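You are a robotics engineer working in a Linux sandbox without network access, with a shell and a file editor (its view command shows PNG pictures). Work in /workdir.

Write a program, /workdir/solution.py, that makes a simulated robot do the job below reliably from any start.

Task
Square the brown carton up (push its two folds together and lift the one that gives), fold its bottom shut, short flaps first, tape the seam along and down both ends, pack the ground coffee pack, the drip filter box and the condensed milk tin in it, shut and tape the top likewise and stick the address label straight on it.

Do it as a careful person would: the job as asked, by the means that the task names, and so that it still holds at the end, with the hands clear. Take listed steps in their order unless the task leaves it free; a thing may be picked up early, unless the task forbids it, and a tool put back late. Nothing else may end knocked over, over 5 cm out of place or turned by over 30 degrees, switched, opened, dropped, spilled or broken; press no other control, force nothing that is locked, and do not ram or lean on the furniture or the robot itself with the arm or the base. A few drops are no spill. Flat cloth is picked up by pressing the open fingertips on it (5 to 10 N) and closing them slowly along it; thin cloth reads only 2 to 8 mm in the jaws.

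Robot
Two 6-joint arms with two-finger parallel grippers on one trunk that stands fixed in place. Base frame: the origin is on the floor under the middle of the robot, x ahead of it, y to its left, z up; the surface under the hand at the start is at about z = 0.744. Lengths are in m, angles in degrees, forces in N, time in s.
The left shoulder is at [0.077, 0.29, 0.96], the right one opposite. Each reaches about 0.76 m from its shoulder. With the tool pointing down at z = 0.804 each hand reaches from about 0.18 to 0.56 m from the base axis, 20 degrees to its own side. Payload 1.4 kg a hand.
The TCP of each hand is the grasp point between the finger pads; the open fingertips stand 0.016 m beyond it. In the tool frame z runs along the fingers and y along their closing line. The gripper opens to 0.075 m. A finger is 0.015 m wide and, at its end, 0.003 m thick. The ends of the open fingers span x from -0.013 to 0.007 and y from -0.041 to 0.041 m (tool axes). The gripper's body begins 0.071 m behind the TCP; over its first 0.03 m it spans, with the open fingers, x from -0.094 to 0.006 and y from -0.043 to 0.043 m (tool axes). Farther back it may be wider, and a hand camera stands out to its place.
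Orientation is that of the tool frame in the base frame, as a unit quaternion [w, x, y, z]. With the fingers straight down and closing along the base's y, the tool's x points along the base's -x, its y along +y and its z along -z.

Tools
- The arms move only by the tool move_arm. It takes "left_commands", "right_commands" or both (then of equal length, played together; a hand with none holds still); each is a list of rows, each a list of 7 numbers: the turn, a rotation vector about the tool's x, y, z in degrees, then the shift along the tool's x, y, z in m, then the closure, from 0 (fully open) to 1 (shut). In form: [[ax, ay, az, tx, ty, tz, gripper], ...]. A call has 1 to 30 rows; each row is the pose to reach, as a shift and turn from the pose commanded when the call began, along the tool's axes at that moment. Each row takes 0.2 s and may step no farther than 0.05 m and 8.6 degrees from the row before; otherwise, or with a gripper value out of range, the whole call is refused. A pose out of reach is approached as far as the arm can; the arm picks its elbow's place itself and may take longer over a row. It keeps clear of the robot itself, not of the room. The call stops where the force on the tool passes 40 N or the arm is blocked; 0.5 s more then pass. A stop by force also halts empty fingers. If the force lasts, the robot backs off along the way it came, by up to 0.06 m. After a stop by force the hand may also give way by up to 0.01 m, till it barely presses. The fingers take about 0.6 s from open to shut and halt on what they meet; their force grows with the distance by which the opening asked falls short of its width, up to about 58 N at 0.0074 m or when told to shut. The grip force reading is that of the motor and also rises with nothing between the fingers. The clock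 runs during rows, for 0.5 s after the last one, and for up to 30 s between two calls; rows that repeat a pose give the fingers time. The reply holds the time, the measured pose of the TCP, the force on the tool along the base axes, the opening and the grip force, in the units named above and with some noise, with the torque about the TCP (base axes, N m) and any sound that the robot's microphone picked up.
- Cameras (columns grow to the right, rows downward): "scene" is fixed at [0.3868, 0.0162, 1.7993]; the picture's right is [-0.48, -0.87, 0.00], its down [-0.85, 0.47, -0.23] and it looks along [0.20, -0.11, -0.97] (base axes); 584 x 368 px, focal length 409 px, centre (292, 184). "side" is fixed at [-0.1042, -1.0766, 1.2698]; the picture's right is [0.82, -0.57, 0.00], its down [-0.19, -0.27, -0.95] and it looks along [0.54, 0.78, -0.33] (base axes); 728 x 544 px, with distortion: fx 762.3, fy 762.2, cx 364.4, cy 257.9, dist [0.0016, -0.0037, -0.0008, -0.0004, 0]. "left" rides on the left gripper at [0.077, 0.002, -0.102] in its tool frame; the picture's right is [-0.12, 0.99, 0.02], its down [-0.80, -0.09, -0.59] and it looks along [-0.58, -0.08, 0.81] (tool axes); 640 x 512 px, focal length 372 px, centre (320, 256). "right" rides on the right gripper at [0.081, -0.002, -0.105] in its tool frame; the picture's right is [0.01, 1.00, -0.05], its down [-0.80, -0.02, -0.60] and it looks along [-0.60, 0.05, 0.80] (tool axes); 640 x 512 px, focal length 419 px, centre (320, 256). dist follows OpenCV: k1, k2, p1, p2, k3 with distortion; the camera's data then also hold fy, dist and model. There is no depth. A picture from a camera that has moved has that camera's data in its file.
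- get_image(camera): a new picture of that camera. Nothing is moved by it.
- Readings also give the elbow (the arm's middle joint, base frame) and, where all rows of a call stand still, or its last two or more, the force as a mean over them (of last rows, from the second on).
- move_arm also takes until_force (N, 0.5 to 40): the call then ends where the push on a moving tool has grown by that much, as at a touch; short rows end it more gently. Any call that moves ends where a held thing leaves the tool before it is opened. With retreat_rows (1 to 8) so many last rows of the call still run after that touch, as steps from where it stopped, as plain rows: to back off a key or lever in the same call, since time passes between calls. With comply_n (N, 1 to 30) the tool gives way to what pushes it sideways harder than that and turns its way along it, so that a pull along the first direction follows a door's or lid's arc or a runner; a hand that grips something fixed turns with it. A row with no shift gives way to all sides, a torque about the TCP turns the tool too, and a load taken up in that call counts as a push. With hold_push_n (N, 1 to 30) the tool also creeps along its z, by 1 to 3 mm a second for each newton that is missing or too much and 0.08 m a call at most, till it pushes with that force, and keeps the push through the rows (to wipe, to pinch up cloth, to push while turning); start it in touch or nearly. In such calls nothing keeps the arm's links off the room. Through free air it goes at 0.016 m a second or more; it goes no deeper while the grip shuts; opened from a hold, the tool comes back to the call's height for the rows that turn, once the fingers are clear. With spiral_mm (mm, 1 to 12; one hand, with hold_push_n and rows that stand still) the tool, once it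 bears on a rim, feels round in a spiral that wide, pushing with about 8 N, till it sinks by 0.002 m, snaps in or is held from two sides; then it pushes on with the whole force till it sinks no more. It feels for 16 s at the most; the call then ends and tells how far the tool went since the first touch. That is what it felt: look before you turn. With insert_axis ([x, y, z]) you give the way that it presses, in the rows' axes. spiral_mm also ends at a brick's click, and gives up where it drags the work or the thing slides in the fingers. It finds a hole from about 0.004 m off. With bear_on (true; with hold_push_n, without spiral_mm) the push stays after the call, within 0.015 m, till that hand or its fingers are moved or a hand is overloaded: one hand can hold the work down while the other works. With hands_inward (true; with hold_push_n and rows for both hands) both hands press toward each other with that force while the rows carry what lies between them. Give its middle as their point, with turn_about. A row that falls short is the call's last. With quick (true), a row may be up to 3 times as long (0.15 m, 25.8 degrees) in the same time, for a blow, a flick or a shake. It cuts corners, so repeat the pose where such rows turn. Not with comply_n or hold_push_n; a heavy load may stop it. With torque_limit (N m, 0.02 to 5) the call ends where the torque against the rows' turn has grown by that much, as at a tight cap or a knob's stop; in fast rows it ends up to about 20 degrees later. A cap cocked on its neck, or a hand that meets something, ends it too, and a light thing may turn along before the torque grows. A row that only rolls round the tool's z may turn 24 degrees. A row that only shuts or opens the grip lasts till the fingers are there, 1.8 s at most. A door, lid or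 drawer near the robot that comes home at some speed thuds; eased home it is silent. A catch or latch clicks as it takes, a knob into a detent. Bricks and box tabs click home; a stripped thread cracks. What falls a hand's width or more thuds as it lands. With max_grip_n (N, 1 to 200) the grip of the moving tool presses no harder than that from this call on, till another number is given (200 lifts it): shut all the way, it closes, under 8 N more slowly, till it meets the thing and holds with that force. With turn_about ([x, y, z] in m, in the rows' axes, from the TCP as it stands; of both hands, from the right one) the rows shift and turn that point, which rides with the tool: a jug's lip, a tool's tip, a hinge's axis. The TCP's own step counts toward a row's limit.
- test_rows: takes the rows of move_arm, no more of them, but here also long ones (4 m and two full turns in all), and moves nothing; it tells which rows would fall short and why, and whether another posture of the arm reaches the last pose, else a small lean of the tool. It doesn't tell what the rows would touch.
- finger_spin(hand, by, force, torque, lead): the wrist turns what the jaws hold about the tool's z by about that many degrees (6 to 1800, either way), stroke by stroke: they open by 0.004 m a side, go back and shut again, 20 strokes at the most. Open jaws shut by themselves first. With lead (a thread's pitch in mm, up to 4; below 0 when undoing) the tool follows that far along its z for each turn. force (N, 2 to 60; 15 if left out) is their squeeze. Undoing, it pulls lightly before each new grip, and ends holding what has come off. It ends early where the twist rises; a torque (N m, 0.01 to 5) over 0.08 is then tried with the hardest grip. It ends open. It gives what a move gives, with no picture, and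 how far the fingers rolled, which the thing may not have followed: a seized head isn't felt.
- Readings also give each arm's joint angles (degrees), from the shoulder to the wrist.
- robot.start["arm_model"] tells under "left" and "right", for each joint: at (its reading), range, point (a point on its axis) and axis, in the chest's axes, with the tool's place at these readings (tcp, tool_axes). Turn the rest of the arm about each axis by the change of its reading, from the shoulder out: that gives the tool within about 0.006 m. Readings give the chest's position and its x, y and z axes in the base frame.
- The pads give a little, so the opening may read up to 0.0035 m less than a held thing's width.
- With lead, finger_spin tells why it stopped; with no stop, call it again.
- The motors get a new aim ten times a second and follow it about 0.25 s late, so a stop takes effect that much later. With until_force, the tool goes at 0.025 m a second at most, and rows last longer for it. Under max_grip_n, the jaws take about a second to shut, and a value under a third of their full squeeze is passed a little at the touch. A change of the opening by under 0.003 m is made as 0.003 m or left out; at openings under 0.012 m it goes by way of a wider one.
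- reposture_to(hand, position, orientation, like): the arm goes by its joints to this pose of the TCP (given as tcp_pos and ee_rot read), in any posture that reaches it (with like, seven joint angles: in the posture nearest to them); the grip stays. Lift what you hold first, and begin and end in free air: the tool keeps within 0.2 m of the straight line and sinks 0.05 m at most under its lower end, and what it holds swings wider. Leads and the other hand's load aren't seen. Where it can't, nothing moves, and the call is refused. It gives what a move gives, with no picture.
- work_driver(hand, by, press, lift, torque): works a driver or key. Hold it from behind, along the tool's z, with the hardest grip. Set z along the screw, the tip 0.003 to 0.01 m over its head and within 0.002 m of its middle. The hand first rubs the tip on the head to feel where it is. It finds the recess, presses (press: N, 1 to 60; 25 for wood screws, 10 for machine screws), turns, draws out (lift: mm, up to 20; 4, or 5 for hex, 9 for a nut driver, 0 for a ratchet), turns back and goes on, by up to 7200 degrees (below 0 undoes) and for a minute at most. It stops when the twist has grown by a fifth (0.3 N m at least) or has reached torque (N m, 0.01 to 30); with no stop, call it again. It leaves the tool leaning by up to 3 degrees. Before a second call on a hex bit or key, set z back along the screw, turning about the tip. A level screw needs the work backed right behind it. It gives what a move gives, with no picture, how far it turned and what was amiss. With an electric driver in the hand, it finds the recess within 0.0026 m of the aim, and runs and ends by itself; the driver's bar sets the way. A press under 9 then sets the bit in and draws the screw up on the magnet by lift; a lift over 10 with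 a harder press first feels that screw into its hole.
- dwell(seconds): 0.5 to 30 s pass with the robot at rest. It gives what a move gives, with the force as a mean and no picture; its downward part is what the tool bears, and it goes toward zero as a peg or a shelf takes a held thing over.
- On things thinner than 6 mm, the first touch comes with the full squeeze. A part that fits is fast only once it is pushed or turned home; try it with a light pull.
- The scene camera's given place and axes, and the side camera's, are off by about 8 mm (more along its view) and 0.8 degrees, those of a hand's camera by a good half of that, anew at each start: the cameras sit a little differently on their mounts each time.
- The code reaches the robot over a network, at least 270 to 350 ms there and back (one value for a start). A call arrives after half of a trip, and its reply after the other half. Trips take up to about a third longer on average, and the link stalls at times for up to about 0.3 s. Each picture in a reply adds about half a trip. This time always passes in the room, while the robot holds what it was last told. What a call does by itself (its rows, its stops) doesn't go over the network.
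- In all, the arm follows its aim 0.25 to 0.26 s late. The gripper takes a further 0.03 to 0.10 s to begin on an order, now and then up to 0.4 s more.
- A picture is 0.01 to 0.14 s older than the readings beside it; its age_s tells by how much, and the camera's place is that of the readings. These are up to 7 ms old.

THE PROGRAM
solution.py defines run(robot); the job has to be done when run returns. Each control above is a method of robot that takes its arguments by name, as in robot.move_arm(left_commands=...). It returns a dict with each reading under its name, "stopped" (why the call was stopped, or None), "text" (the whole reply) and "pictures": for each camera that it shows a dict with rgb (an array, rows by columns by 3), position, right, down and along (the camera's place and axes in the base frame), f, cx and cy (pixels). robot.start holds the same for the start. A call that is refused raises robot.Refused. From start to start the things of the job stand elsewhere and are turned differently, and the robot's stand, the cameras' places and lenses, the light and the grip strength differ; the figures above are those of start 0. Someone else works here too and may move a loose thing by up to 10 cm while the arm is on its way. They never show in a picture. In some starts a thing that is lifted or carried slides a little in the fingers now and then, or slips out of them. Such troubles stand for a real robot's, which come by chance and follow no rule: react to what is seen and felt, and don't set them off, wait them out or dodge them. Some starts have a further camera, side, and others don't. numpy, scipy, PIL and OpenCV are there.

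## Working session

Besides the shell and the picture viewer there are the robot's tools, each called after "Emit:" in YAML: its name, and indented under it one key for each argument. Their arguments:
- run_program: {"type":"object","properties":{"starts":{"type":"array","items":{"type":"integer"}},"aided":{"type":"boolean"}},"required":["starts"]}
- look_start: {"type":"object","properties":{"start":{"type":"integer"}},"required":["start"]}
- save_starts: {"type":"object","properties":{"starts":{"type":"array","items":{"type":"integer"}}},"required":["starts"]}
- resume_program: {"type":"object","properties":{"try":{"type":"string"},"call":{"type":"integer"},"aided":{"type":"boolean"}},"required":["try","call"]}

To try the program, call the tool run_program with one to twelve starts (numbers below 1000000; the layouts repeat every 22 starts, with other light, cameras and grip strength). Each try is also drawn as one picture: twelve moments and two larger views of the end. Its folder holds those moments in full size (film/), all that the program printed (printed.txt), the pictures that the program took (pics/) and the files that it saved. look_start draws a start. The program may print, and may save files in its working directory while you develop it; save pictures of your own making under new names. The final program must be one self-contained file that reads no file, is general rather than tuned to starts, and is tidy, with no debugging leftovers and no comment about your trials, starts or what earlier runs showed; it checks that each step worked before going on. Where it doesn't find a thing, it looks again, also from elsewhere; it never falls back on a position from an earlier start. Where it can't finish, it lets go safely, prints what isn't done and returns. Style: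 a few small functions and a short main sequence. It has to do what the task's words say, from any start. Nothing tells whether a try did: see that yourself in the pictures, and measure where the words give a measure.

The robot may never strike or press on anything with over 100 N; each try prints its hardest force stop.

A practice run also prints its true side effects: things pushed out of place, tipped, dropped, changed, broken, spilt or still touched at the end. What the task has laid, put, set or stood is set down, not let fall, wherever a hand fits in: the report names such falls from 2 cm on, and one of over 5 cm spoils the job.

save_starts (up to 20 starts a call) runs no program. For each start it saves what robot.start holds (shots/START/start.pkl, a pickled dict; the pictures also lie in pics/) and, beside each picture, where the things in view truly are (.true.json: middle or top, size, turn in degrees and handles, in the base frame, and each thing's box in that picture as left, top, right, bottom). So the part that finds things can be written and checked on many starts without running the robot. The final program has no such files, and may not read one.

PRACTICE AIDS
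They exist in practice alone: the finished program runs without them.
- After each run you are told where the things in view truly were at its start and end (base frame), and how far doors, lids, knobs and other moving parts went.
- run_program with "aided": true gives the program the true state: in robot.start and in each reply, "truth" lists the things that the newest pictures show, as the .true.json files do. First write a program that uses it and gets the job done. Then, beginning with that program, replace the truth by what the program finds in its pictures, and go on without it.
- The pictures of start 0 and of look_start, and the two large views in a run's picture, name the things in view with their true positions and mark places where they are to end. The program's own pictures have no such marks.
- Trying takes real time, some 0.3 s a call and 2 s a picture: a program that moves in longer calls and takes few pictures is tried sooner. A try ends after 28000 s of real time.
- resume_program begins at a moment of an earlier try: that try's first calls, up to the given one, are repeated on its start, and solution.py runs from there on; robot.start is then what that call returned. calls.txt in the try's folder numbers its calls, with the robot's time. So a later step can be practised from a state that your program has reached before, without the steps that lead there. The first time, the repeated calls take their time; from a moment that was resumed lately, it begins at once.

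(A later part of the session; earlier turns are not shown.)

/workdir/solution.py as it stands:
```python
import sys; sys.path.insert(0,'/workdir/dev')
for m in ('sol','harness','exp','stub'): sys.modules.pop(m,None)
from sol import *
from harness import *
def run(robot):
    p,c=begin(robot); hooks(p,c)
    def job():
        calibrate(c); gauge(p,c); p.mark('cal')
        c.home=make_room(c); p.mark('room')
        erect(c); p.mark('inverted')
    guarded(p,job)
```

```bash
cd /workdir && wc -l src/*.py && cat dev/b.sh dev/sum.sh
```

```text
  100 src/a_geometry.py
  226 src/b_arm.py
   92 src/c_pictures.py
  150 src/d_calibrate.py
   41 src/e_things.py
  112 src/f_cell.py
  195 src/g_seeing.py
  164 src/h_handling.py
  194 src/i_erect.py
   91 src/j_fold.py
   43 src/k_tape.py
   51 src/l_pack.py
   42 src/n_main.py
    4 src/z_dev.py
 1505 total
#!/bin/bash
# build dev/sol.py from src; with stdin text -> experiment solution.py
cd /workdir; cat src/*.py > dev/sol.py
if [ "$1" = x ]; then { echo "import sys; sys.path.insert(0,'/workdir/dev')"; echo "for m in ('sol','harness','exp','stub'): sys.modules.pop(m,None)"; echo "from sol import *"; echo "from harness import *"; cat; } > solution.py; fi
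#!/bin/bash
# sum.sh [runprefix] [pattern]: notable log lines of all starts of a run
cd /workdir; r=${1:-$(ls runs | tail -1 | cut -c1-3)}
for d in runs/${r}_*; do echo "== $d"; grep -E "${2:-FAILED|MARK|OOR|stop|left the|thud|crack|repos}" $d/log.txt | sed -E 's/^(#[0-9]+( repos)?).*g=-?[0-9]+/\1/' | cut -c1-${W:-150} | tr '\n' ';'; echo; done
```

```bash
cd /workdir && cat src/a_geometry.py src/b_arm.py
```

```text
"""Erects a flat carton, tapes its bottom, packs it, tapes its top and labels it."""
from collections import namedtuple
from contextlib import suppress

import cv2
import numpy as np
from scipy import ndimage
from scipy.optimize import least_squares, minimize
from scipy.spatial.transform import Rotation

# ---------------------------------------------------------------- geometry

X, Y, Z = np.eye(3)
DOWN = np.diag([-1.0, 1.0, -1.0])


class Failed(Exception):
    """A step could not be done."""


def unit(v):
    return np.asarray(v, float) / np.linalg.norm(v)


def turn(vector):
    """Rotation matrix of a rotation vector in degrees."""
    return cv2.Rodrigues(np.radians(np.asarray(vector, float)))[0]


def turn_of(matrix):
    """Rotation vector, in degrees, of a rotation matrix."""
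    return Rotation.from_matrix(matrix).as_rotvec(degrees=True)


def heading(v):
    return np.degrees(np.arctan2(v[1], v[0]))


def wrap(angle, period=360):
    return (angle + period / 2) % period - period / 2


def axes(z, x):
    """Orientation with the given z axis and its x axis as near to x as can be."""
    z = unit(z)
    x = unit(x - z * (z @ x))
    return np.stack([x, np.cross(z, x), z], 1)


class Pose:
    """A rigid placement; `@` chains placements, a call maps points."""

    def __init__(self, p=(0, 0, 0), R=np.eye(3)):
        self.p, self.R = np.array(p, float), np.array(R, float)

    def __matmul__(self, other):
        return Pose(self(other.p), self.R @ other.R)

    def __call__(self, points):
        return np.asarray(points, float) @ self.R.T + self.p

    def __add__(self, shift):
        return Pose(self.p + shift, self.R)

    def __sub__(self, shift):
        return Pose(self.p - shift, self.R)

    def inverse(self):
        return Pose(-self.p @ self.R, self.R.T)

    def toward(self, other, share):
        return Pose(self.p + share * (other.p - self.p), self.R @ turn(share * turn_of(self.R.T @ other.R)))

    def distance(self, other):
        """Metres and degrees between two poses."""
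        return np.linalg.norm(other.p - self.p), np.linalg.norm(turn_of(self.R.T @ other.R))

    def nudged(self, x):
        """Shifted by x[:3] millimetres and turned by x[3:] degrees along its own axes."""
        return self @ Pose(x[:3] / 1000, turn(x[3:6]))


def level(x, y, z, yaw):
    return Pose((x, y, z), turn(yaw * Z))


def placing(local, point, R):
    """The pose with orientation R that puts its own point `local` on `point`."""
    return Pose(point - R @ local, R)


def box_corners(x, y, z):
    return np.array([(a, b, c) for a in x for b in y for c in z], float)


def filled(corners, count):
    """Points along all lines between these corners."""
    return np.linspace(corners[:, None], corners, count).reshape(-1, 3)


# ---------------------------------------------------------------- arms

JOINT_LOW = np.array([-148, -88, 18, -88, 2, -118])
JOINT_HIGH = np.array([173, 118, 175, 88, 178, 118])
UPPER_ARM, FOREARM, WRIST = 0.264, np.array([0.245, 0, 0.06]), 0.074
HAND = np.array([0.044, 0, 0.1663])
STIFFNESS = np.array([160, 220, 190, 17, 15, 10])
FRICTION = np.array([0.08, 0.2, 0.2, 0.6, 0.8, 0.85])
OPENING, TIP = 0.075, 0.016
OPEN, SHUT = 0.0, 1.0


class Arm:
    """One arm. Poses are true ones: `error` maps them to and from what the motors read."""

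    load = (0.0, np.zeros(3))  # weight of what is held, and its place in the tool's frame
    wanted = lead = np.zeros(6)  # the last joint angles asked for, and how far they were led against friction

    def __init__(self, robot, side):
        self.robot, self.side = robot, side
        self.sign = 1 if side == "right" else -1
        self.shoulder = np.array([0.06, -0.3 * self.sign, 0.96])
        self.error = np.zeros(17)  # joint offsets 6, sag 2, shift 3, camera mount 6
        self.note(robot.start)
        self.command = self.aim = self.reading
        self.home = self.joints(self.reading)
        self.grip = OPEN
        self.mount = self.reading.inverse() @ Picture(robot.start["pictures"][side]).pose

    def note(self, reply):
        w, *xyz = reply[self.side + "_ee_rot"]
        self.reading = Pose(reply[self.side + "_tcp_pos"], Rotation.from_quat([*xyz, w]).as_matrix())
        self.force = np.array(reply[self.side + "_wrist_force"])
        self.posture = reply.get(self.side + "_joint angles")
        self.gap = reply[self.side + "_finger_gap"]

    def chain(self, q):
        """Tool pose, joint places and joint axes at joint angles q."""
        s = self.sign
        R = turn(s * q[0] * Z)
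        across, shoulder = R[:, 1], self.shoulder + 0.02 * R[:, 0]
        R = R @ turn(q[1] * Y)
        elbow = shoulder + UPPER_ARM * R[:, 2]
        R = R @ turn((q[2] - 90) * Y)
        pitch = elbow + R @ FOREARM
        R = R @ turn(q[3] * Y)
        wrist, yaw_axis = pitch + WRIST * R[:, 0], -s * R[:, 2]
        R = R @ turn(s * (90 - q[4]) * Z) @ turn(s * q[5] * X) @ turn(90 * Y)
        return (Pose(wrist + R @ HAND, R), np.array([self.shoulder, shoulder, elbow, pitch, wrist, wrist]),
                np.array([s * Z, across, across, across, yaw_axis, s * R[:, 2]]))

    def joints(self, pose):
        """Joint angles for a tool pose; beyond reach they leave their ranges."""
        wrist = pose(-HAND) - self.shoulder
        swing = heading(wrist)
        M = turn(-swing * Z) @ pose.R @ turn(-90 * Y)
        pitch = np.arctan2(-M[2, 0], M[0, 0])
        out, up = np.hypot(*wrist[:2]) - 0.02 - WRIST * np.cos(pitch), wrist[2] + WRIST * np.sin(pitch)
        fore = np.linalg.norm(FOREARM)
        cosine = (out ** 2 + up ** 2 - UPPER_ARM ** 2 - fore ** 2) / (2 * UPPER_ARM * fore)
        bend = np.arccos(np.clip(cosine, -1, 1)) - max(cosine - 1, 0)
        lean = np.arctan2(out, up) - np.arctan2(fore * np.sin(bend), UPPER_ARM + fore * np.cos(bend))
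        elbow = bend + np.arctan2(FOREARM[2], FOREARM[0])
        return np.degrees([np.radians(self.sign * swing), lean, elbow, pitch + np.pi / 2 - lean - elbow,
                           np.pi / 2 - self.sign * np.arcsin(np.clip(M[1, 0], -1, 1)),
                           self.sign * np.arctan2(-M[1, 2], M[1, 1])])

    def true_pose(self, q):
        """Where the tool is when the motors read q."""
        pose, places, directions = self.chain(q)
        centres = np.array([(places[1] + places[2]) / 2, (places[2] + places[3]) / 2,
                            places[4] - 0.05 * self.sign * directions[4], places[4] + 0.066 * pose.R[:, 2]])
        borne = np.triu(np.ones((4, 4))) * [14.4, 9.6, 4.6, 8.8]
        levers = borne @ centres - borne.sum(1)[:, None] * places[1:5]
        torques = levers[:, 0] * directions[1:5, 1] - levers[:, 1] * directions[1:5, 0]
        bent = q + self.error[:6] + np.r_[0, self.error[6:8].repeat(2) * torques, 0]
        shift = self.error[8:11] / 1000
        jacobian = np.r_[np.cross(directions, pose.p - places).T, directions.T]
        effort = np.degrees(np.linalg.norm(np.linalg.solve(jacobian + 1e-9 * np.eye(6), np.r_[shift, 0, 0, 0])))
        return self.chain(bent)[0] + shift * (14 / max(effort, 14)) ** 2

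    def solve(self, pose):
        """Motor angles that bring the tool to a true pose."""
        wanted = self.joints(pose)
        q = wanted
        for _ in range(4):
            q = np.clip(q, JOINT_LOW - 3, JOINT_HIGH + 3)
            q = q + wanted - self.joints(self.true_pose(q))
        return q

    def margin(self, *poses):
        """Degrees left to the nearest joint limit over these poses."""
        q = np.array([self.joints(pose - self.error[8:11] / 1000) for pose in poses]) - self.error[:6]
        return min((q - JOINT_LOW).min(), (JOINT_HIGH - q).min())

    def eased(self, pose):
        """The pose, leant away from the shoulder as far as is needed to reach it."""
        hinge = np.cross(unit((pose.p - self.shoulder) * [1, 1, 0]), Z)
        return max((Pose(pose.p, turn(lean * hinge) @ pose.R) for lean in range(0, 50, 3)),
                   key=lambda leant: min(self.margin(leant), 6))

    @property
    def pose(self):
        return self.true_pose(self.joints(self.reading))

    def swing(self, q, count=5):
        """Poses along a straight line in joint space from the present aim to q."""
        start = self.joints(self.command)
        return [self.true_pose(start + (q - start) * (k + 1) / count) for k in range(count)]

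    def facing(self, point):
        """Joint angles, with the hand drawn back, at which its camera sees a point."""
        off = point - self.shoulder
        slope = np.degrees(np.arctan2(np.hypot(*off[:2]) - 0.05, 0.21 - off[2]))
        swing = np.clip(self.sign * heading(off), -70 if self.sign > 0 else 2, 45)
        return np.array([swing, -32, 106, np.clip(126 - slope, 55, 84), 90, 0])

    def camera_pose(self, picture):
        """True pose of the hand camera that took this picture."""
        q = self.joints(picture.told @ self.mount.inverse())
        return (self.true_pose(q) @ self.mount).nudged(self.error[11:])

    def look(self):
        picture = Picture(self.robot.get_image(camera=self.side)["pictures"][self.side])
        picture.pose = self.camera_pose(picture)
        return picture

    def go(self, *steps, **options):
        return move({self: steps}, **options)

    def fly(self, pose, *steps, **options):
        return fly({self: (pose, *steps)}, **options)

    def bend(self, q, force, point):
        """Degrees that the soft joints have to be led by to press with a force at a point of the tool."""
        pose, places, directions = self.chain(q)
        return np.degrees(np.cross(directions, pose(point) - places) @ force / STIFFNESS)

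    def pressing(self, pose, force, point=TIP * Z):
        """The aim that presses with this force when the tool is held at `pose`."""
        q = self.joints(pose)
        return self.chain(q + self.bend(q, force, point))[0]

    def order(self, pose):
        """The pose to command next for a true one, the load and the joints' friction allowed for."""
        q = np.clip(self.solve(pose), JOINT_LOW, JOINT_HIGH)
        self.wanted, self.lead = q, np.clip(self.lead + 2 * (q - self.wanted), -FRICTION, FRICTION)
        weight, point = self.load
        return self.chain(np.clip(q + self.lead + self.bend(q, weight * Z, point), JOINT_LOW, JOINT_HIGH))[0]

    def resync(self):
        """In free air: makes the robot's commanded pose agree with ours again after stops have shifted it."""
        off = self.joints(self.reading) - self.wanted
        if (np.abs(off) > 0.5 + 1.3 * FRICTION + 0.1 * self.load[0]).any():
            *xyz, w = Rotation.from_matrix(self.command.R).as_quat().tolist()
            with suppress(self.robot.Refused):
                self.note(self.robot.reposture_to(hand=self.side, position=self.command.p.tolist(),
                                                  orientation=[w, *xyz], like=self.posture))

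    def settle(self, pose):
        """Goes to a pose in free air and returns the shift that makes up for the joints falling short of it."""
        shift = np.zeros(3)
        for _ in range(3):
            self.go(pose + shift, self.grip)
            short = pose.p - self.pose.p
            if not 0.002 < np.linalg.norm(short) < 0.02:
                break
            shift += 0.7 * short
        return shift


def plan_rows(ways, speed, spin):
    """Splits the arms' steps (poses, or closures of the grip) into rows of equal number."""
    now = {arm: (arm.aim, arm.grip) for arm in ways}
    rows = []
    for index in range(max(map(len, ways.values()))):
        goal, count = dict(now), 1
        for arm, steps in ways.items():
            step = steps[index] if index < len(steps) else now[arm][0]
            if isinstance(step, Pose):
                goal[arm] = (step, now[arm][1])
                metres, degrees = now[arm][0].distance(step)
                count = max(count, int(np.ceil(max(metres / speed, degrees / spin) / 0.2 - 1e-6)))
            else:
                goal[arm] = (now[arm][0], step)
        rows += [{arm: (now[arm][0].toward(goal[arm][0], (k + 1) / count), goal[arm][1]) for arm in ways}
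                 for k in range(count)]
        now = goal
    return rows


def move(ways, speed=0.18, spin=36, **options):
    """Moves arms through their steps together; tells whether they got to the end unstopped."""
    rows = plan_rows(ways, speed, spin)
    for first in range(0, len(rows), 30):
        batch, commands, ends = rows[first:first + 30], {}, {}
        for arm in ways:
            commands[arm.side + "_commands"], ends[arm] = [], arm.command
            for row in batch:
                wanted = arm.order(row[arm][0])
                metres, degrees = ends[arm].distance(wanted)
                ends[arm] = ends[arm].toward(wanted, 1 / max(1, metres / 0.049, degrees / 8.4))
                step = arm.command.inverse() @ ends[arm]
                commands[arm.side + "_commands"].append(np.r_[turn_of(step.R), step.p, row[arm][1]].tolist())
        reply = arm.robot.move_arm(**commands, **options)
        short = "out of reach" in reply["text"]
        for arm in arm.pair:
            arm.note(reply)
            if arm in ways:
                arm.command, (arm.aim, arm.grip) = ends[arm], batch[-1][arm]
            if reply["stopped"] or short and arm in ways:
                arm.command, arm.aim = arm.reading, arm.pose
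        if reply["stopped"] or short:
            return False
    return True


def fly(ways, **options):
    """Like move, but each arm goes to its first pose, in free air, by the shortest way of its joints."""
    arrived = move({arm: [*arm.swing(arm.solve(steps[0]))[:-1], *steps] for arm, steps in ways.items()}, **options)
    if arrived:
        for arm in ways:
            arm.resync()
    return arrived
```

```bash
cd /workdir && cat src/c_pictures.py src/d_calibrate.py src/e_things.py src/f_cell.py
```

```text
# ---------------------------------------------------------------- pictures

class Picture:
    """A picture with its camera: `told` is the pose in its data, `pose` the corrected one."""

    def __init__(self, data):
        self.rgb = cv2.GaussianBlur(np.float32(data["rgb"]), (0, 0), 0.8) + 4
        R = Rotation.from_matrix(np.stack([data["right"], data["down"], data["along"]], 1)).as_matrix()
        self.told = self.pose = Pose(data["position"], R)
        self.f, self.centre = data["f"], np.array([data["cx"], data["cy"]]) - 0.5
        self.hidden = np.zeros(self.rgb.shape[:2], np.uint8)
        self.shades = np.log(self.rgb) @ np.float32([[1, -0.5, 0], [0, 1, 1], [-1, -0.5, 0]])  # warm, lime, light

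    def project(self, points, pose=None):
        seen = (pose or self.pose).inverse()(points)
        return seen[..., :2] / np.maximum(seen[..., 2:], 0.02) * self.f + self.centre

    def rays(self, pixels):
        """Directions, in the camera's axes, through these pixels."""
        flat = (np.asarray(pixels) - self.centre) / self.f
        return np.concatenate([flat, np.ones_like(flat[..., :1])], -1)

    def sample(self, image, points):
        """The image's values where it shows a grid of points; nan outside the picture."""
        pixels = np.float32(self.project(points))
        return cv2.remap(np.float32(image), pixels[..., 0], pixels[..., 1], cv2.INTER_LINEAR, borderValue=[np.nan] * 3)

    def cover(self, solids, grow=0):
        """Mask of what convex solids, each given by its corners, cover in the picture."""
        mask = np.zeros(self.rgb.shape[:2], np.uint8)
        for corners in solids:
            points = filled(corners, 9)
            points = points[self.pose.inverse()(points)[:, 2] > 0.02]
            if len(points):
                cv2.fillConvexPoly(mask, cv2.convexHull(np.int32(self.project(points).round())), 1)
        return cv2.dilate(mask, np.ones((2 * grow + 1,) * 2))

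    def tints(self):
        """Warmth (red over blue) and greenness of each pixel, against the grey of the room."""
        warm, lime, _ = self.shades.transpose(2, 0, 1)
        grey = warm < np.percentile(warm, 10) + 0.25
        return warm - np.median(warm[grey]), lime - np.median(lime[grey])

    def cardness(self):
        """High on brown card, low on grey; nan on strong colours and behind the arms."""
        warm, lime = self.tints()
        vivid = np.uint8((warm > 0.95) | (lime > 0.2) | (lime < -0.12))
        vivid = cv2.dilate(cv2.morphologyEx(vivid, cv2.MORPH_OPEN, np.ones((5, 5))), np.ones((7, 7)))
        return np.where(vivid | self.hidden, np.nan, self.rgb[..., 0] * (1 - np.exp(-warm)))


def find_edges(picture, image, points, along, outward, reach):
    """Pixels within `reach` of a model's edge points where the image falls most steeply outward."""
    at = picture.project(points)
    tangent = picture.project(points + 1e-3 * along) - at
    normal = np.c_[tangent[:, 1], -tangent[:, 0]] / np.linalg.norm(tangent, axis=1)[:, None]
    normal *= np.sign((normal * (picture.project(points + 1e-3 * outward) - at)).sum(1))[:, None]
    steps = np.arange(-reach, reach + 0.1, 0.5)
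    lines = at[:, None] + normal[:, None] * steps[:, None]
    values = ndimage.map_coordinates(image, [lines[..., 1], lines[..., 0]], order=1, cval=np.nan)
    fall = np.nan_to_num(values[:, :-2] - values[:, 2:])
    best = np.clip(fall.argmax(1), 1, fall.shape[1] - 2)
    before, peak, after = (fall[np.arange(len(at)), best + k] for k in (-1, 0, 1))
    found = (peak > 3) & (before > 0) & (after > 0) & (peak >= np.maximum(before, after))
    offset = steps[best + 1] + 0.25 * (before - after) / np.minimum(before - 2 * peak + after, -1e-6)
    return found, (at + normal * offset[:, None])[found], normal[found]


def hand_solids(pose, gap):
    """The fingers, body and camera of a hand as convex solids."""
    half = gap / 2
    finger = np.r_[box_corners((-0.013, 0.007), (half, half + 0.004), (TIP,)),
                   box_corners((-0.075, 0.007), (half, half + 0.034), (-0.071,))]
    return [pose(part) for part in (finger, finger * [1, -1, 1],
                                    box_corners((-0.094, 0.007), (-0.05, 0.05), (-0.071, -0.1)),
                                    box_corners((-0.08, -0.008), (-0.036, 0.036), (-0.1, -0.2)),
                                    box_corners((0.0, 0.105), (-0.016, 0.016), (-0.098, -0.135)))]


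def arm_solids(arm):
    _, places, directions = arm.chain(arm.joints(arm.pose))
    places[5] -= 0.075 * arm.sign * directions[4]  # the wrist's motor stands out
    cube = box_corners(*[(-0.04, 0.04)] * 3)
    return hand_solids(arm.pose, arm.gap) + [np.r_[a + cube, b + cube] for a, b in zip(places[1:], places[2:])]


def ground_grid(z, step=0.003):
    """Points of the level plane at height z over the whole workplace."""
    x, y = np.meshgrid(np.arange(0.0, 0.95, step), np.arange(-0.9, 0.55, step), indexing="ij")
    return np.stack([x, y, np.full_like(x, z)], -1)


# ---------------------------------------------------------------- calibration on the flat carton

FLAT_MIDDLE = np.array([0.0755, 0, 0.0127])


def flat_outline():
    """Points on the flat carton's upper edges, the ways along and out of them; the slots come last.

    The frame lies on the table under the middle of the lower long wall, x toward the fold that lifts.
    """
    edges = [((-0.111, -0.045), (-0.111, 0.045), -X, 8), ((0.262, -0.048), (0.262, 0.048), X, 8)]
    for s in (1, -1):
        edges += [((-0.107, s * 0.1232), (0.037, s * 0.1232), s * Y, 14),
                  ((0.043, s * 0.1267), (0.258, s * 0.1267), s * Y, 20),
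                  ((-0.1071, s * 0.05), (-0.1071, s * 0.123), -X, 8), ((0.2581, s * 0.053), (0.2581, s * 0.126), X, 8)]
    edges += [((x, s * 0.056), (x, s * 0.123), out, 6) for s in (1, -1) for x, out in ((0.0374, X), (0.0429, -X))]
    flat = np.concatenate([np.linspace(a, b, count + 2)[1:-1] for a, b, _, count in edges])
    outward = np.concatenate([[out] * count for _, _, out, count in edges])
    return np.c_[flat, np.interp(flat[:, 0], [-0.11, 0.04], [0.0075, 0.0127])], np.cross(outward, Z), outward


def match_flat(picture, carton, reaches, leeway):
    """Fits the camera's pose to the flat carton; returns the matched points, pixels and normals."""
    points, along, outward = flat_outline()
    image, start, x = picture.cardness(), picture.pose, np.zeros(6)
    for reach in reaches:
        use = slice(None if reach * np.linalg.norm(start.p - carton.p) / picture.f < 0.004 else -24)
        found, pixels, normals = find_edges(picture, image, carton(points[use]), along[use] @ carton.R.T,
                                            outward[use] @ carton.R.T, reach)
        model = points[use][found]

        def misfit(x):
            return np.r_[((picture.project(carton(model), start.nudged(x)) - pixels) * normals).sum(1),
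                         x / np.repeat(leeway, 3) * reach / 6]

        fit = least_squares(misfit, x, loss="cauchy", f_scale=reach / 5, max_nfev=20)
        x, picture.pose = fit.x, start.nudged(fit.x)
    good = np.abs(fit.fun[:-6]) < 1.2
    return model[good], pixels[good], normals[good]


def find_flat(picture, table):
    """Rough pose of the flat carton in the scene picture."""
    step = 0.003
    grid = ground_grid(table + FLAT_MIDDLE[2], step)
    warm, lime = picture.tints()
    card = np.where(picture.hidden, 0, np.where((np.abs(warm - 0.58) < 0.25) & (np.abs(lime - 0.03) < 0.11), 1, -1))
    card = np.nan_to_num(picture.sample(card, grid))
    u, v = np.mgrid[-85:86, -85:86] * step
    best = (-np.inf,)
    for yaw in range(-180, 0, 4):
        along, across = np.abs(np.stack([u, v], -1) @ turn(yaw * Z)[:2, :2]).transpose(2, 0, 1)
        beyond = np.maximum(along - 0.183, across - 0.125)
        kernel = np.float32(beyond < 0) - ((beyond >= 0) & (beyond < 0.02))
        score = cv2.filter2D(card, -1, kernel / np.abs(kernel).sum(), borderType=cv2.BORDER_CONSTANT)
        best = max(best, (score.max(), yaw, *grid.reshape(-1, 3)[score.argmax(), :2]))
    if best[0] < 0.35:
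        raise Failed("the flat carton was not found")

    def slot_darkness(pose):
        x, y = np.meshgrid(np.arange(0.022, 0.058, 0.002), np.r_[-0.11:-0.06:0.005, 0.06:0.11:0.005])
        shade = picture.sample(np.where(picture.hidden, np.nan, picture.rgb[..., 0]),
                               pose(np.stack([x, y, 0 * x + FLAT_MIDDLE[2]], -1)))
        return np.nansum(np.median(shade, 1) - shade.min(1))

    _, yaw, x, y = best
    return max((level(x, y, table, yaw + half) @ Pose(-FLAT_MIDDLE * X) for half in (0, 180)), key=slot_darkness)


def carton_seen(picture, guess, reaches, leeway):
    """Pose of the flat carton as this picture's camera has it, and the matches behind it."""
    camera = picture.pose
    matches = match_flat(picture, guess, reaches, leeway)
    seen, picture.pose = camera @ picture.pose.inverse() @ guess, camera
    middle = seen(FLAT_MIDDLE)
    return level(*middle, heading(seen.R[:, 0])) @ Pose(-FLAT_MIDDLE), matches


def viewpoints(arm, carton, count):
    """Joint angles, as unlike as can be, from which the hand camera sees the flat carton."""
    random, middle, found = np.random.default_rng(0), carton(FLAT_MIDDLE), []
    for _ in range(4000):
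        R = turn(random.uniform(-100, 100) * Z) @ turn(random.uniform(-55, 35) * Y) @ turn(random.uniform(-40, 40) * X) @ DOWN
        pose = Pose(middle - R @ (unit([-0.55, 0, 0.83]) * random.uniform(0.33, 0.42) + arm.mount.p), R)
        q, parts = arm.joints(pose), pose([[0, 0, 0], [0.1, 0, -0.12], [-0.09, 0, -0.08], [-0.045, 0, -0.2]])
        if (min((q - JOINT_LOW).min(), (JOINT_HIGH - q).min()) > 12 and 30 < q[4] < 150 and q[2] > 55
                and parts[:, 2].min() > middle[2] + 0.14 and parts[:, 0].min() > 0.2 and parts[:, 1].max() < 0.28
                and ((parts - middle)[:, :2] @ unit(middle[:2])).max() < 0.08):
            found.append(q)
    found = np.array(found)
    chosen = [found[np.abs(found - found.mean(0)).sum(1).argmin()]]
    while len(chosen) < count:
        apart = np.linalg.norm((found[:, None] - np.array(chosen)) * [1, 1, 1, 1, 1, 0.6], axis=2).min(1)
        chosen.append(found[apart.argmax()])
    return sorted(chosen, key=lambda q: q[5])


FINGER_ENDS = np.array([[0.0055, -0.0392, TIP], [0.0055, 0.0392, TIP]])


def find_fingertips(arm, pictures):
    """Pixels of the open fingers' ends: the one place that never shows card."""
    card = np.max([picture.rgb[..., 0] - picture.rgb[..., 2] for picture in pictures], 0)
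    tips = []
    for end, root in zip(*(pictures[0].project(FINGER_ENDS + shift, arm.mount) for shift in (0 * Z, -0.01 * Z))):
        patch = cv2.resize(cv2.getRectSubPix(card, (91, 91), tuple(end)), None, fx=4, fy=4)
        low, high = np.percentile(patch, [3, 70])
        labels, _ = ndimage.label(patch < (low + high) / 2)
        finger = np.argwhere(labels == np.bincount(labels[labels > 0]).argmax())[:, ::-1]
        forward = finger @ unit(end - root)
        tips.append(end + (finger[forward > forward.max() - 8].mean(0) + 0.5) / 4 - 45.5)
    return np.array(tips)


def fit_errors(arms, views, tips, scene, carton):
    """Fits both arms' errors, the scene camera's and the carton's pose to all matched pictures."""
    spread = np.array([1.2, 1.2, 1.2, 4, 3, 3, 0.2, 0.6, 25, 25, 25, 3, 3, 8, 0.5, 0.5, 0.5])
    usual = np.eye(17)[7]

    def off(picture, camera, placed, model, pixels, normals):
        return 0.25 * ((picture.project(placed(model), camera) - pixels) * normals).sum(1)

    def misfit(x):
        placed = carton.nudged(np.r_[x[:3], 0, 0, x[3]])
        parts = [off(scene[0], scene[0].told.nudged(x[4:10]), placed, *scene[1]) * 4,
                 x[4:10] / [5, 5, 12, 0.6, 0.6, 0.6]]
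        for arm, error in zip(arms, x[10:].reshape(2, -1)):
            arm.error = error
            parts += [off(picture, arm.camera_pose(picture), placed, *matches) for picture, matches in views[arm]]
            parts += [(error - usual) / spread, (arm.true_pose(arm.home).p - arm.chain(arm.home)[0].p) / 0.008,
                      2 * (views[arm][0][0].project(FINGER_ENDS, arm.mount.nudged(error[11:])) - tips[arm]).ravel()]
        return np.concatenate(parts)

    fit = least_squares(misfit, np.zeros(44), x_scale="jac", max_nfev=6)
    fit = least_squares(misfit, fit.x, x_scale="jac", loss="soft_l1", max_nfev=12)
    if np.median(np.abs(misfit(fit.x))) > 0.6:
        raise Failed("the cameras and arms could not be matched up")
    return carton.nudged(np.r_[fit.x[:3], 0, 0, fit.x[3]]), fit.x[4:10]


def tone_of(pictures, carton):
    """What a camera makes of the table's warmth and the flat carton's greenness, and how light they are."""
    grid = carton(np.mgrid[-0.18:0.33:0.01, -0.19:0.2:0.01, 0.01:1].T[0])
    shades = np.concatenate([picture.sample(np.where(picture.hidden[..., None], np.nan, picture.shades), grid)
                             for picture in pictures]).reshape(-1, 3)
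    split = np.nanpercentile(shades[:, 0], [15, 85]).mean()
    table, card = np.median(shades[shades[:, 0] < split], 0), np.median(shades[shades[:, 0] > split], 0)
    return np.float32([table[0], card[1], max(table[2], card[2])])


# ---------------------------------------------------------------- things and the room between them

class Thing:
    """A box, or an upright cylinder, about the origin of its pose."""

    def __init__(self, pose, size, is_round=False):
        self.pose, self.half, self.is_round = pose, np.array(size) / 2, is_round

    def at(self, frame):
        return Thing(frame @ self.pose, 2 * self.half, self.is_round)

    def foot(self):
        """Points all over its underside."""
        x, y = (np.linspace(-half, half, int(half / 0.016) + 2) for half in self.half[:2])
        return self.pose(np.stack(np.meshgrid(x, y, -self.half[2]), -1).reshape(-1, 3))

    def distances(self, points):
        off = np.abs(self.pose.inverse()(points))
        if self.is_round:
            off = np.linalg.norm(off[..., :2], axis=-1, keepdims=True) * X + off * Z
        return np.linalg.norm(np.maximum(off - self.half, 0), axis=-1)


def clearance(points, things, each=False):
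    distances = np.min([thing.distances(points) for thing in things], 0)
    return distances if each else distances.min()


# Besides looks: the grip in N, the place along the carton, and the hand's lean along it and toward a long wall.
Goods = namedtuple("Goods", "colour size grip place along across")
GOODS = {"ground coffee pack": Goods("brown", (0.115, 0.054, 0.046), 15, 0.005, 0, 16),
         "drip filter box": Goods("yellow", (0.059, 0.059, 0.066), 10, -0.056, 15, -15),
         "condensed milk tin": Goods("blue", (0.057, 0.057, 0.06), 25, 0.005, 0, -15)}
TRUNK = Thing(Pose((0, 0, 0.88)), (0.3, 0.84, 0.06))
GUN = Thing(Pose((-0.141, 0.05, 0)), (0.307, 0.125, 0.058))
FEEDER = Thing(Pose((0, 0.014, -0.0375)), (0.12, 0.142, 0.075))
FLAT = Thing(Pose((0.0755, 0, 0.0065)), (0.373, 0.254, 0.013))
HAND_POINTS = np.concatenate([filled(part, 7) for part in hand_solids(Pose(), OPENING)])
HAND_POINTS = HAND_POINTS[np.unique(HAND_POINTS // 0.012, axis=0, return_index=True)[1]]


# ---------------------------------------------------------------- the workplace

MAP_STEP = 0.006
PARK = {"left": np.array([2, -35, 100, 80, 90, 0.0]), "right": np.array([-20, -35, 100, 80, 90, 0.0])}


class Cell:
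    """The robot and what it knows of its workplace."""

    def __init__(self, robot):
        self.robot = robot
        self.arms = self.left, self.right = Arm(robot, "left"), Arm(robot, "right")
        self.left.pair = self.right.pair = self.arms
        self.scene_error = np.zeros(6)
        self.table = 0.74
        self.carton = None
        self.tones = {}  # by camera
        self.things = {}  # what stands on the table, by name
        self.edge = self.free = None  # the table's front edge, and the distance to what else lies on it

    def park(self, *arms):
        move({arm: arm.swing(PARK[arm.side]) for arm in arms or self.arms})
        for arm in arms or self.arms:
            arm.resync()

    def look(self, arm=None):
        """A picture from an arm's camera, or else from the scene camera, with the arms masked."""
        if arm:
            picture = arm.look()
            solids = arm_solids(arm)[:3] + arm_solids(self.left if arm is self.right else self.right)
        else:
            picture = Picture(self.robot.get_image(camera="scene")["pictures"]["scene"])
            picture.pose = picture.told.nudged(self.scene_error)
            solids = arm_solids(self.left) + arm_solids(self.right)
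        picture.hidden = picture.cover([*solids, TRUNK.pose(box_corners(*np.outer(TRUNK.half, (-1, 1))))], 3)
        picture.shades -= self.tones.get(arm, 0)
        return picture

    def survey(self, point):
        """Pictures of a place from the scene camera and from both hands, drawn back."""
        move({arm: [*arm.swing(arm.facing(point)), OPEN] for arm in self.arms})
        return [self.look(arm) for arm in (None, *self.arms)]

    def room(self, points):
        """How far points are from the things that are no part of the job."""
        cells = np.moveaxis((points - ground_grid(0, 1)[0, 0])[..., :2] / MAP_STEP, -1, 0)
        return ndimage.map_coordinates(self.free, cells, order=1)

    def inboard(self, points):
        """How far points are inside the table's front edge."""
        return self.edge.inverse()(points)[..., 0]

    def obstacles(self, *but):
        return [TRUNK] + [thing for name, thing in self.things.items() if name not in but]


def calibrate(cell):
    """Finds the flat carton and, with it as a target, the errors of the arms and cameras."""
    cell.park()
    scene = cell.look()
    carton = find_flat(scene, cell.table)
    scene_matches = match_flat(scene, carton, (6, 4, 3), (15, 1))
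    views, tips = {}, {}
    for arm in cell.arms:
        pictures = []
        for q in [arm.facing(carton.p), *viewpoints(arm, carton, 9), arm.facing(carton.p + 0.2 * arm.sign * -Y)]:
            arm.go(*arm.swing(q), OPEN, OPEN)
            pictures.append(cell.look(arm))
        cell.park(arm)
        tips[arm] = find_fingertips(arm, pictures)
        for picture in pictures:
            picture.hidden = cv2.dilate(picture.hidden, np.ones((31, 31)))
        matched = [(picture, match_flat(picture, carton, (70, 45, 25, 12, 6, 4, 3), (20, 4))) for picture in pictures]
        views[arm] = [view for view in matched if len(view[1][0]) > 45]
        if len(views[arm]) < 4:
            raise Failed("the hand cameras did not make out the carton")
    cell.carton, cell.scene_error = fit_errors(cell.arms, views, tips, (scene, scene_matches), carton)
    cell.table = cell.carton.p[2]
    cell.tones = {arm: tone_of([picture for picture, _ in views[arm]], cell.carton) for arm in cell.arms}
    cell.tones[None] = tone_of([scene], cell.carton)
    cell.things["carton"] = FLAT.at(cell.carton)


def front_edge(pictures, middle):
    """The line, as a pose with x inward, along which the dark floor gives way to the lighter, bluer table."""
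    tabletops = [np.where((np.abs(picture.shades[..., 0]) > 0.25) | (picture.hidden > 0), np.nan,
                          picture.shades[..., 2].clip(-0.6, 0.2) - 2 * picture.shades[..., 0]) for picture in pictures]
    grid, best = np.mgrid[-0.36:-0.05:0.005, -0.6:0.6:0.01, 0:1].T[0], (-np.inf,)
    for yaw in range(-60, 61):
        frame = level(*middle, yaw)
        views = np.concatenate([picture.sample(top, frame(grid)) for picture, top in zip(pictures, tabletops)])
        steps = np.nansum((views[:, 4:] - views[:, :-4]).clip(-0.3, 0.3), 0)
        best = max(best, (steps.max(), yaw, grid[0, steps.argmax() + 3, 0]))
    return level(*middle, best[1]) @ Pose(best[2] * X)


def map_table(cell):
    """Finds the table's front edge and the large or far things that have to be kept clear of."""
    grid = ground_grid(cell.table, MAP_STEP)
    pictures = cell.survey(np.array([0.35, -0.6, cell.table]))
    views = [picture.sample(np.where(picture.hidden[..., None], np.nan, picture.shades), grid) for picture in pictures]
    cell.edge = front_edge(pictures + cell.survey(np.array([0.45, 0.13, cell.table]))[1:], cell.carton(FLAT_MIDDLE * X))
    warm, lime, light = np.where(np.isnan(views[0]), views[2], views[0]).transpose(2, 0, 1)
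    coloured = (grid[..., 1] < -0.4) & ((warm > 0.6) & (lime > 0.12) | (warm < -0.22))
    paper = ndimage.binary_closing((light > 0.17) & (warm > 0.03) & (warm < 0.33), np.ones((3, 3)))
    taken = np.uint8(ndimage.binary_opening(coloured, np.ones((4, 4))))
    for outline in cv2.findContours(np.uint8(ndimage.binary_opening(paper)), cv2.RETR_EXTERNAL, cv2.CHAIN_APPROX_SIMPLE)[0]:
        if max(cv2.minAreaRect(outline)[1]) * MAP_STEP > 0.22:
            cv2.fillConvexPoly(taken, cv2.convexHull(outline), 1)
    cell.free = ndimage.distance_transform_edt(1 - taken) * MAP_STEP
```

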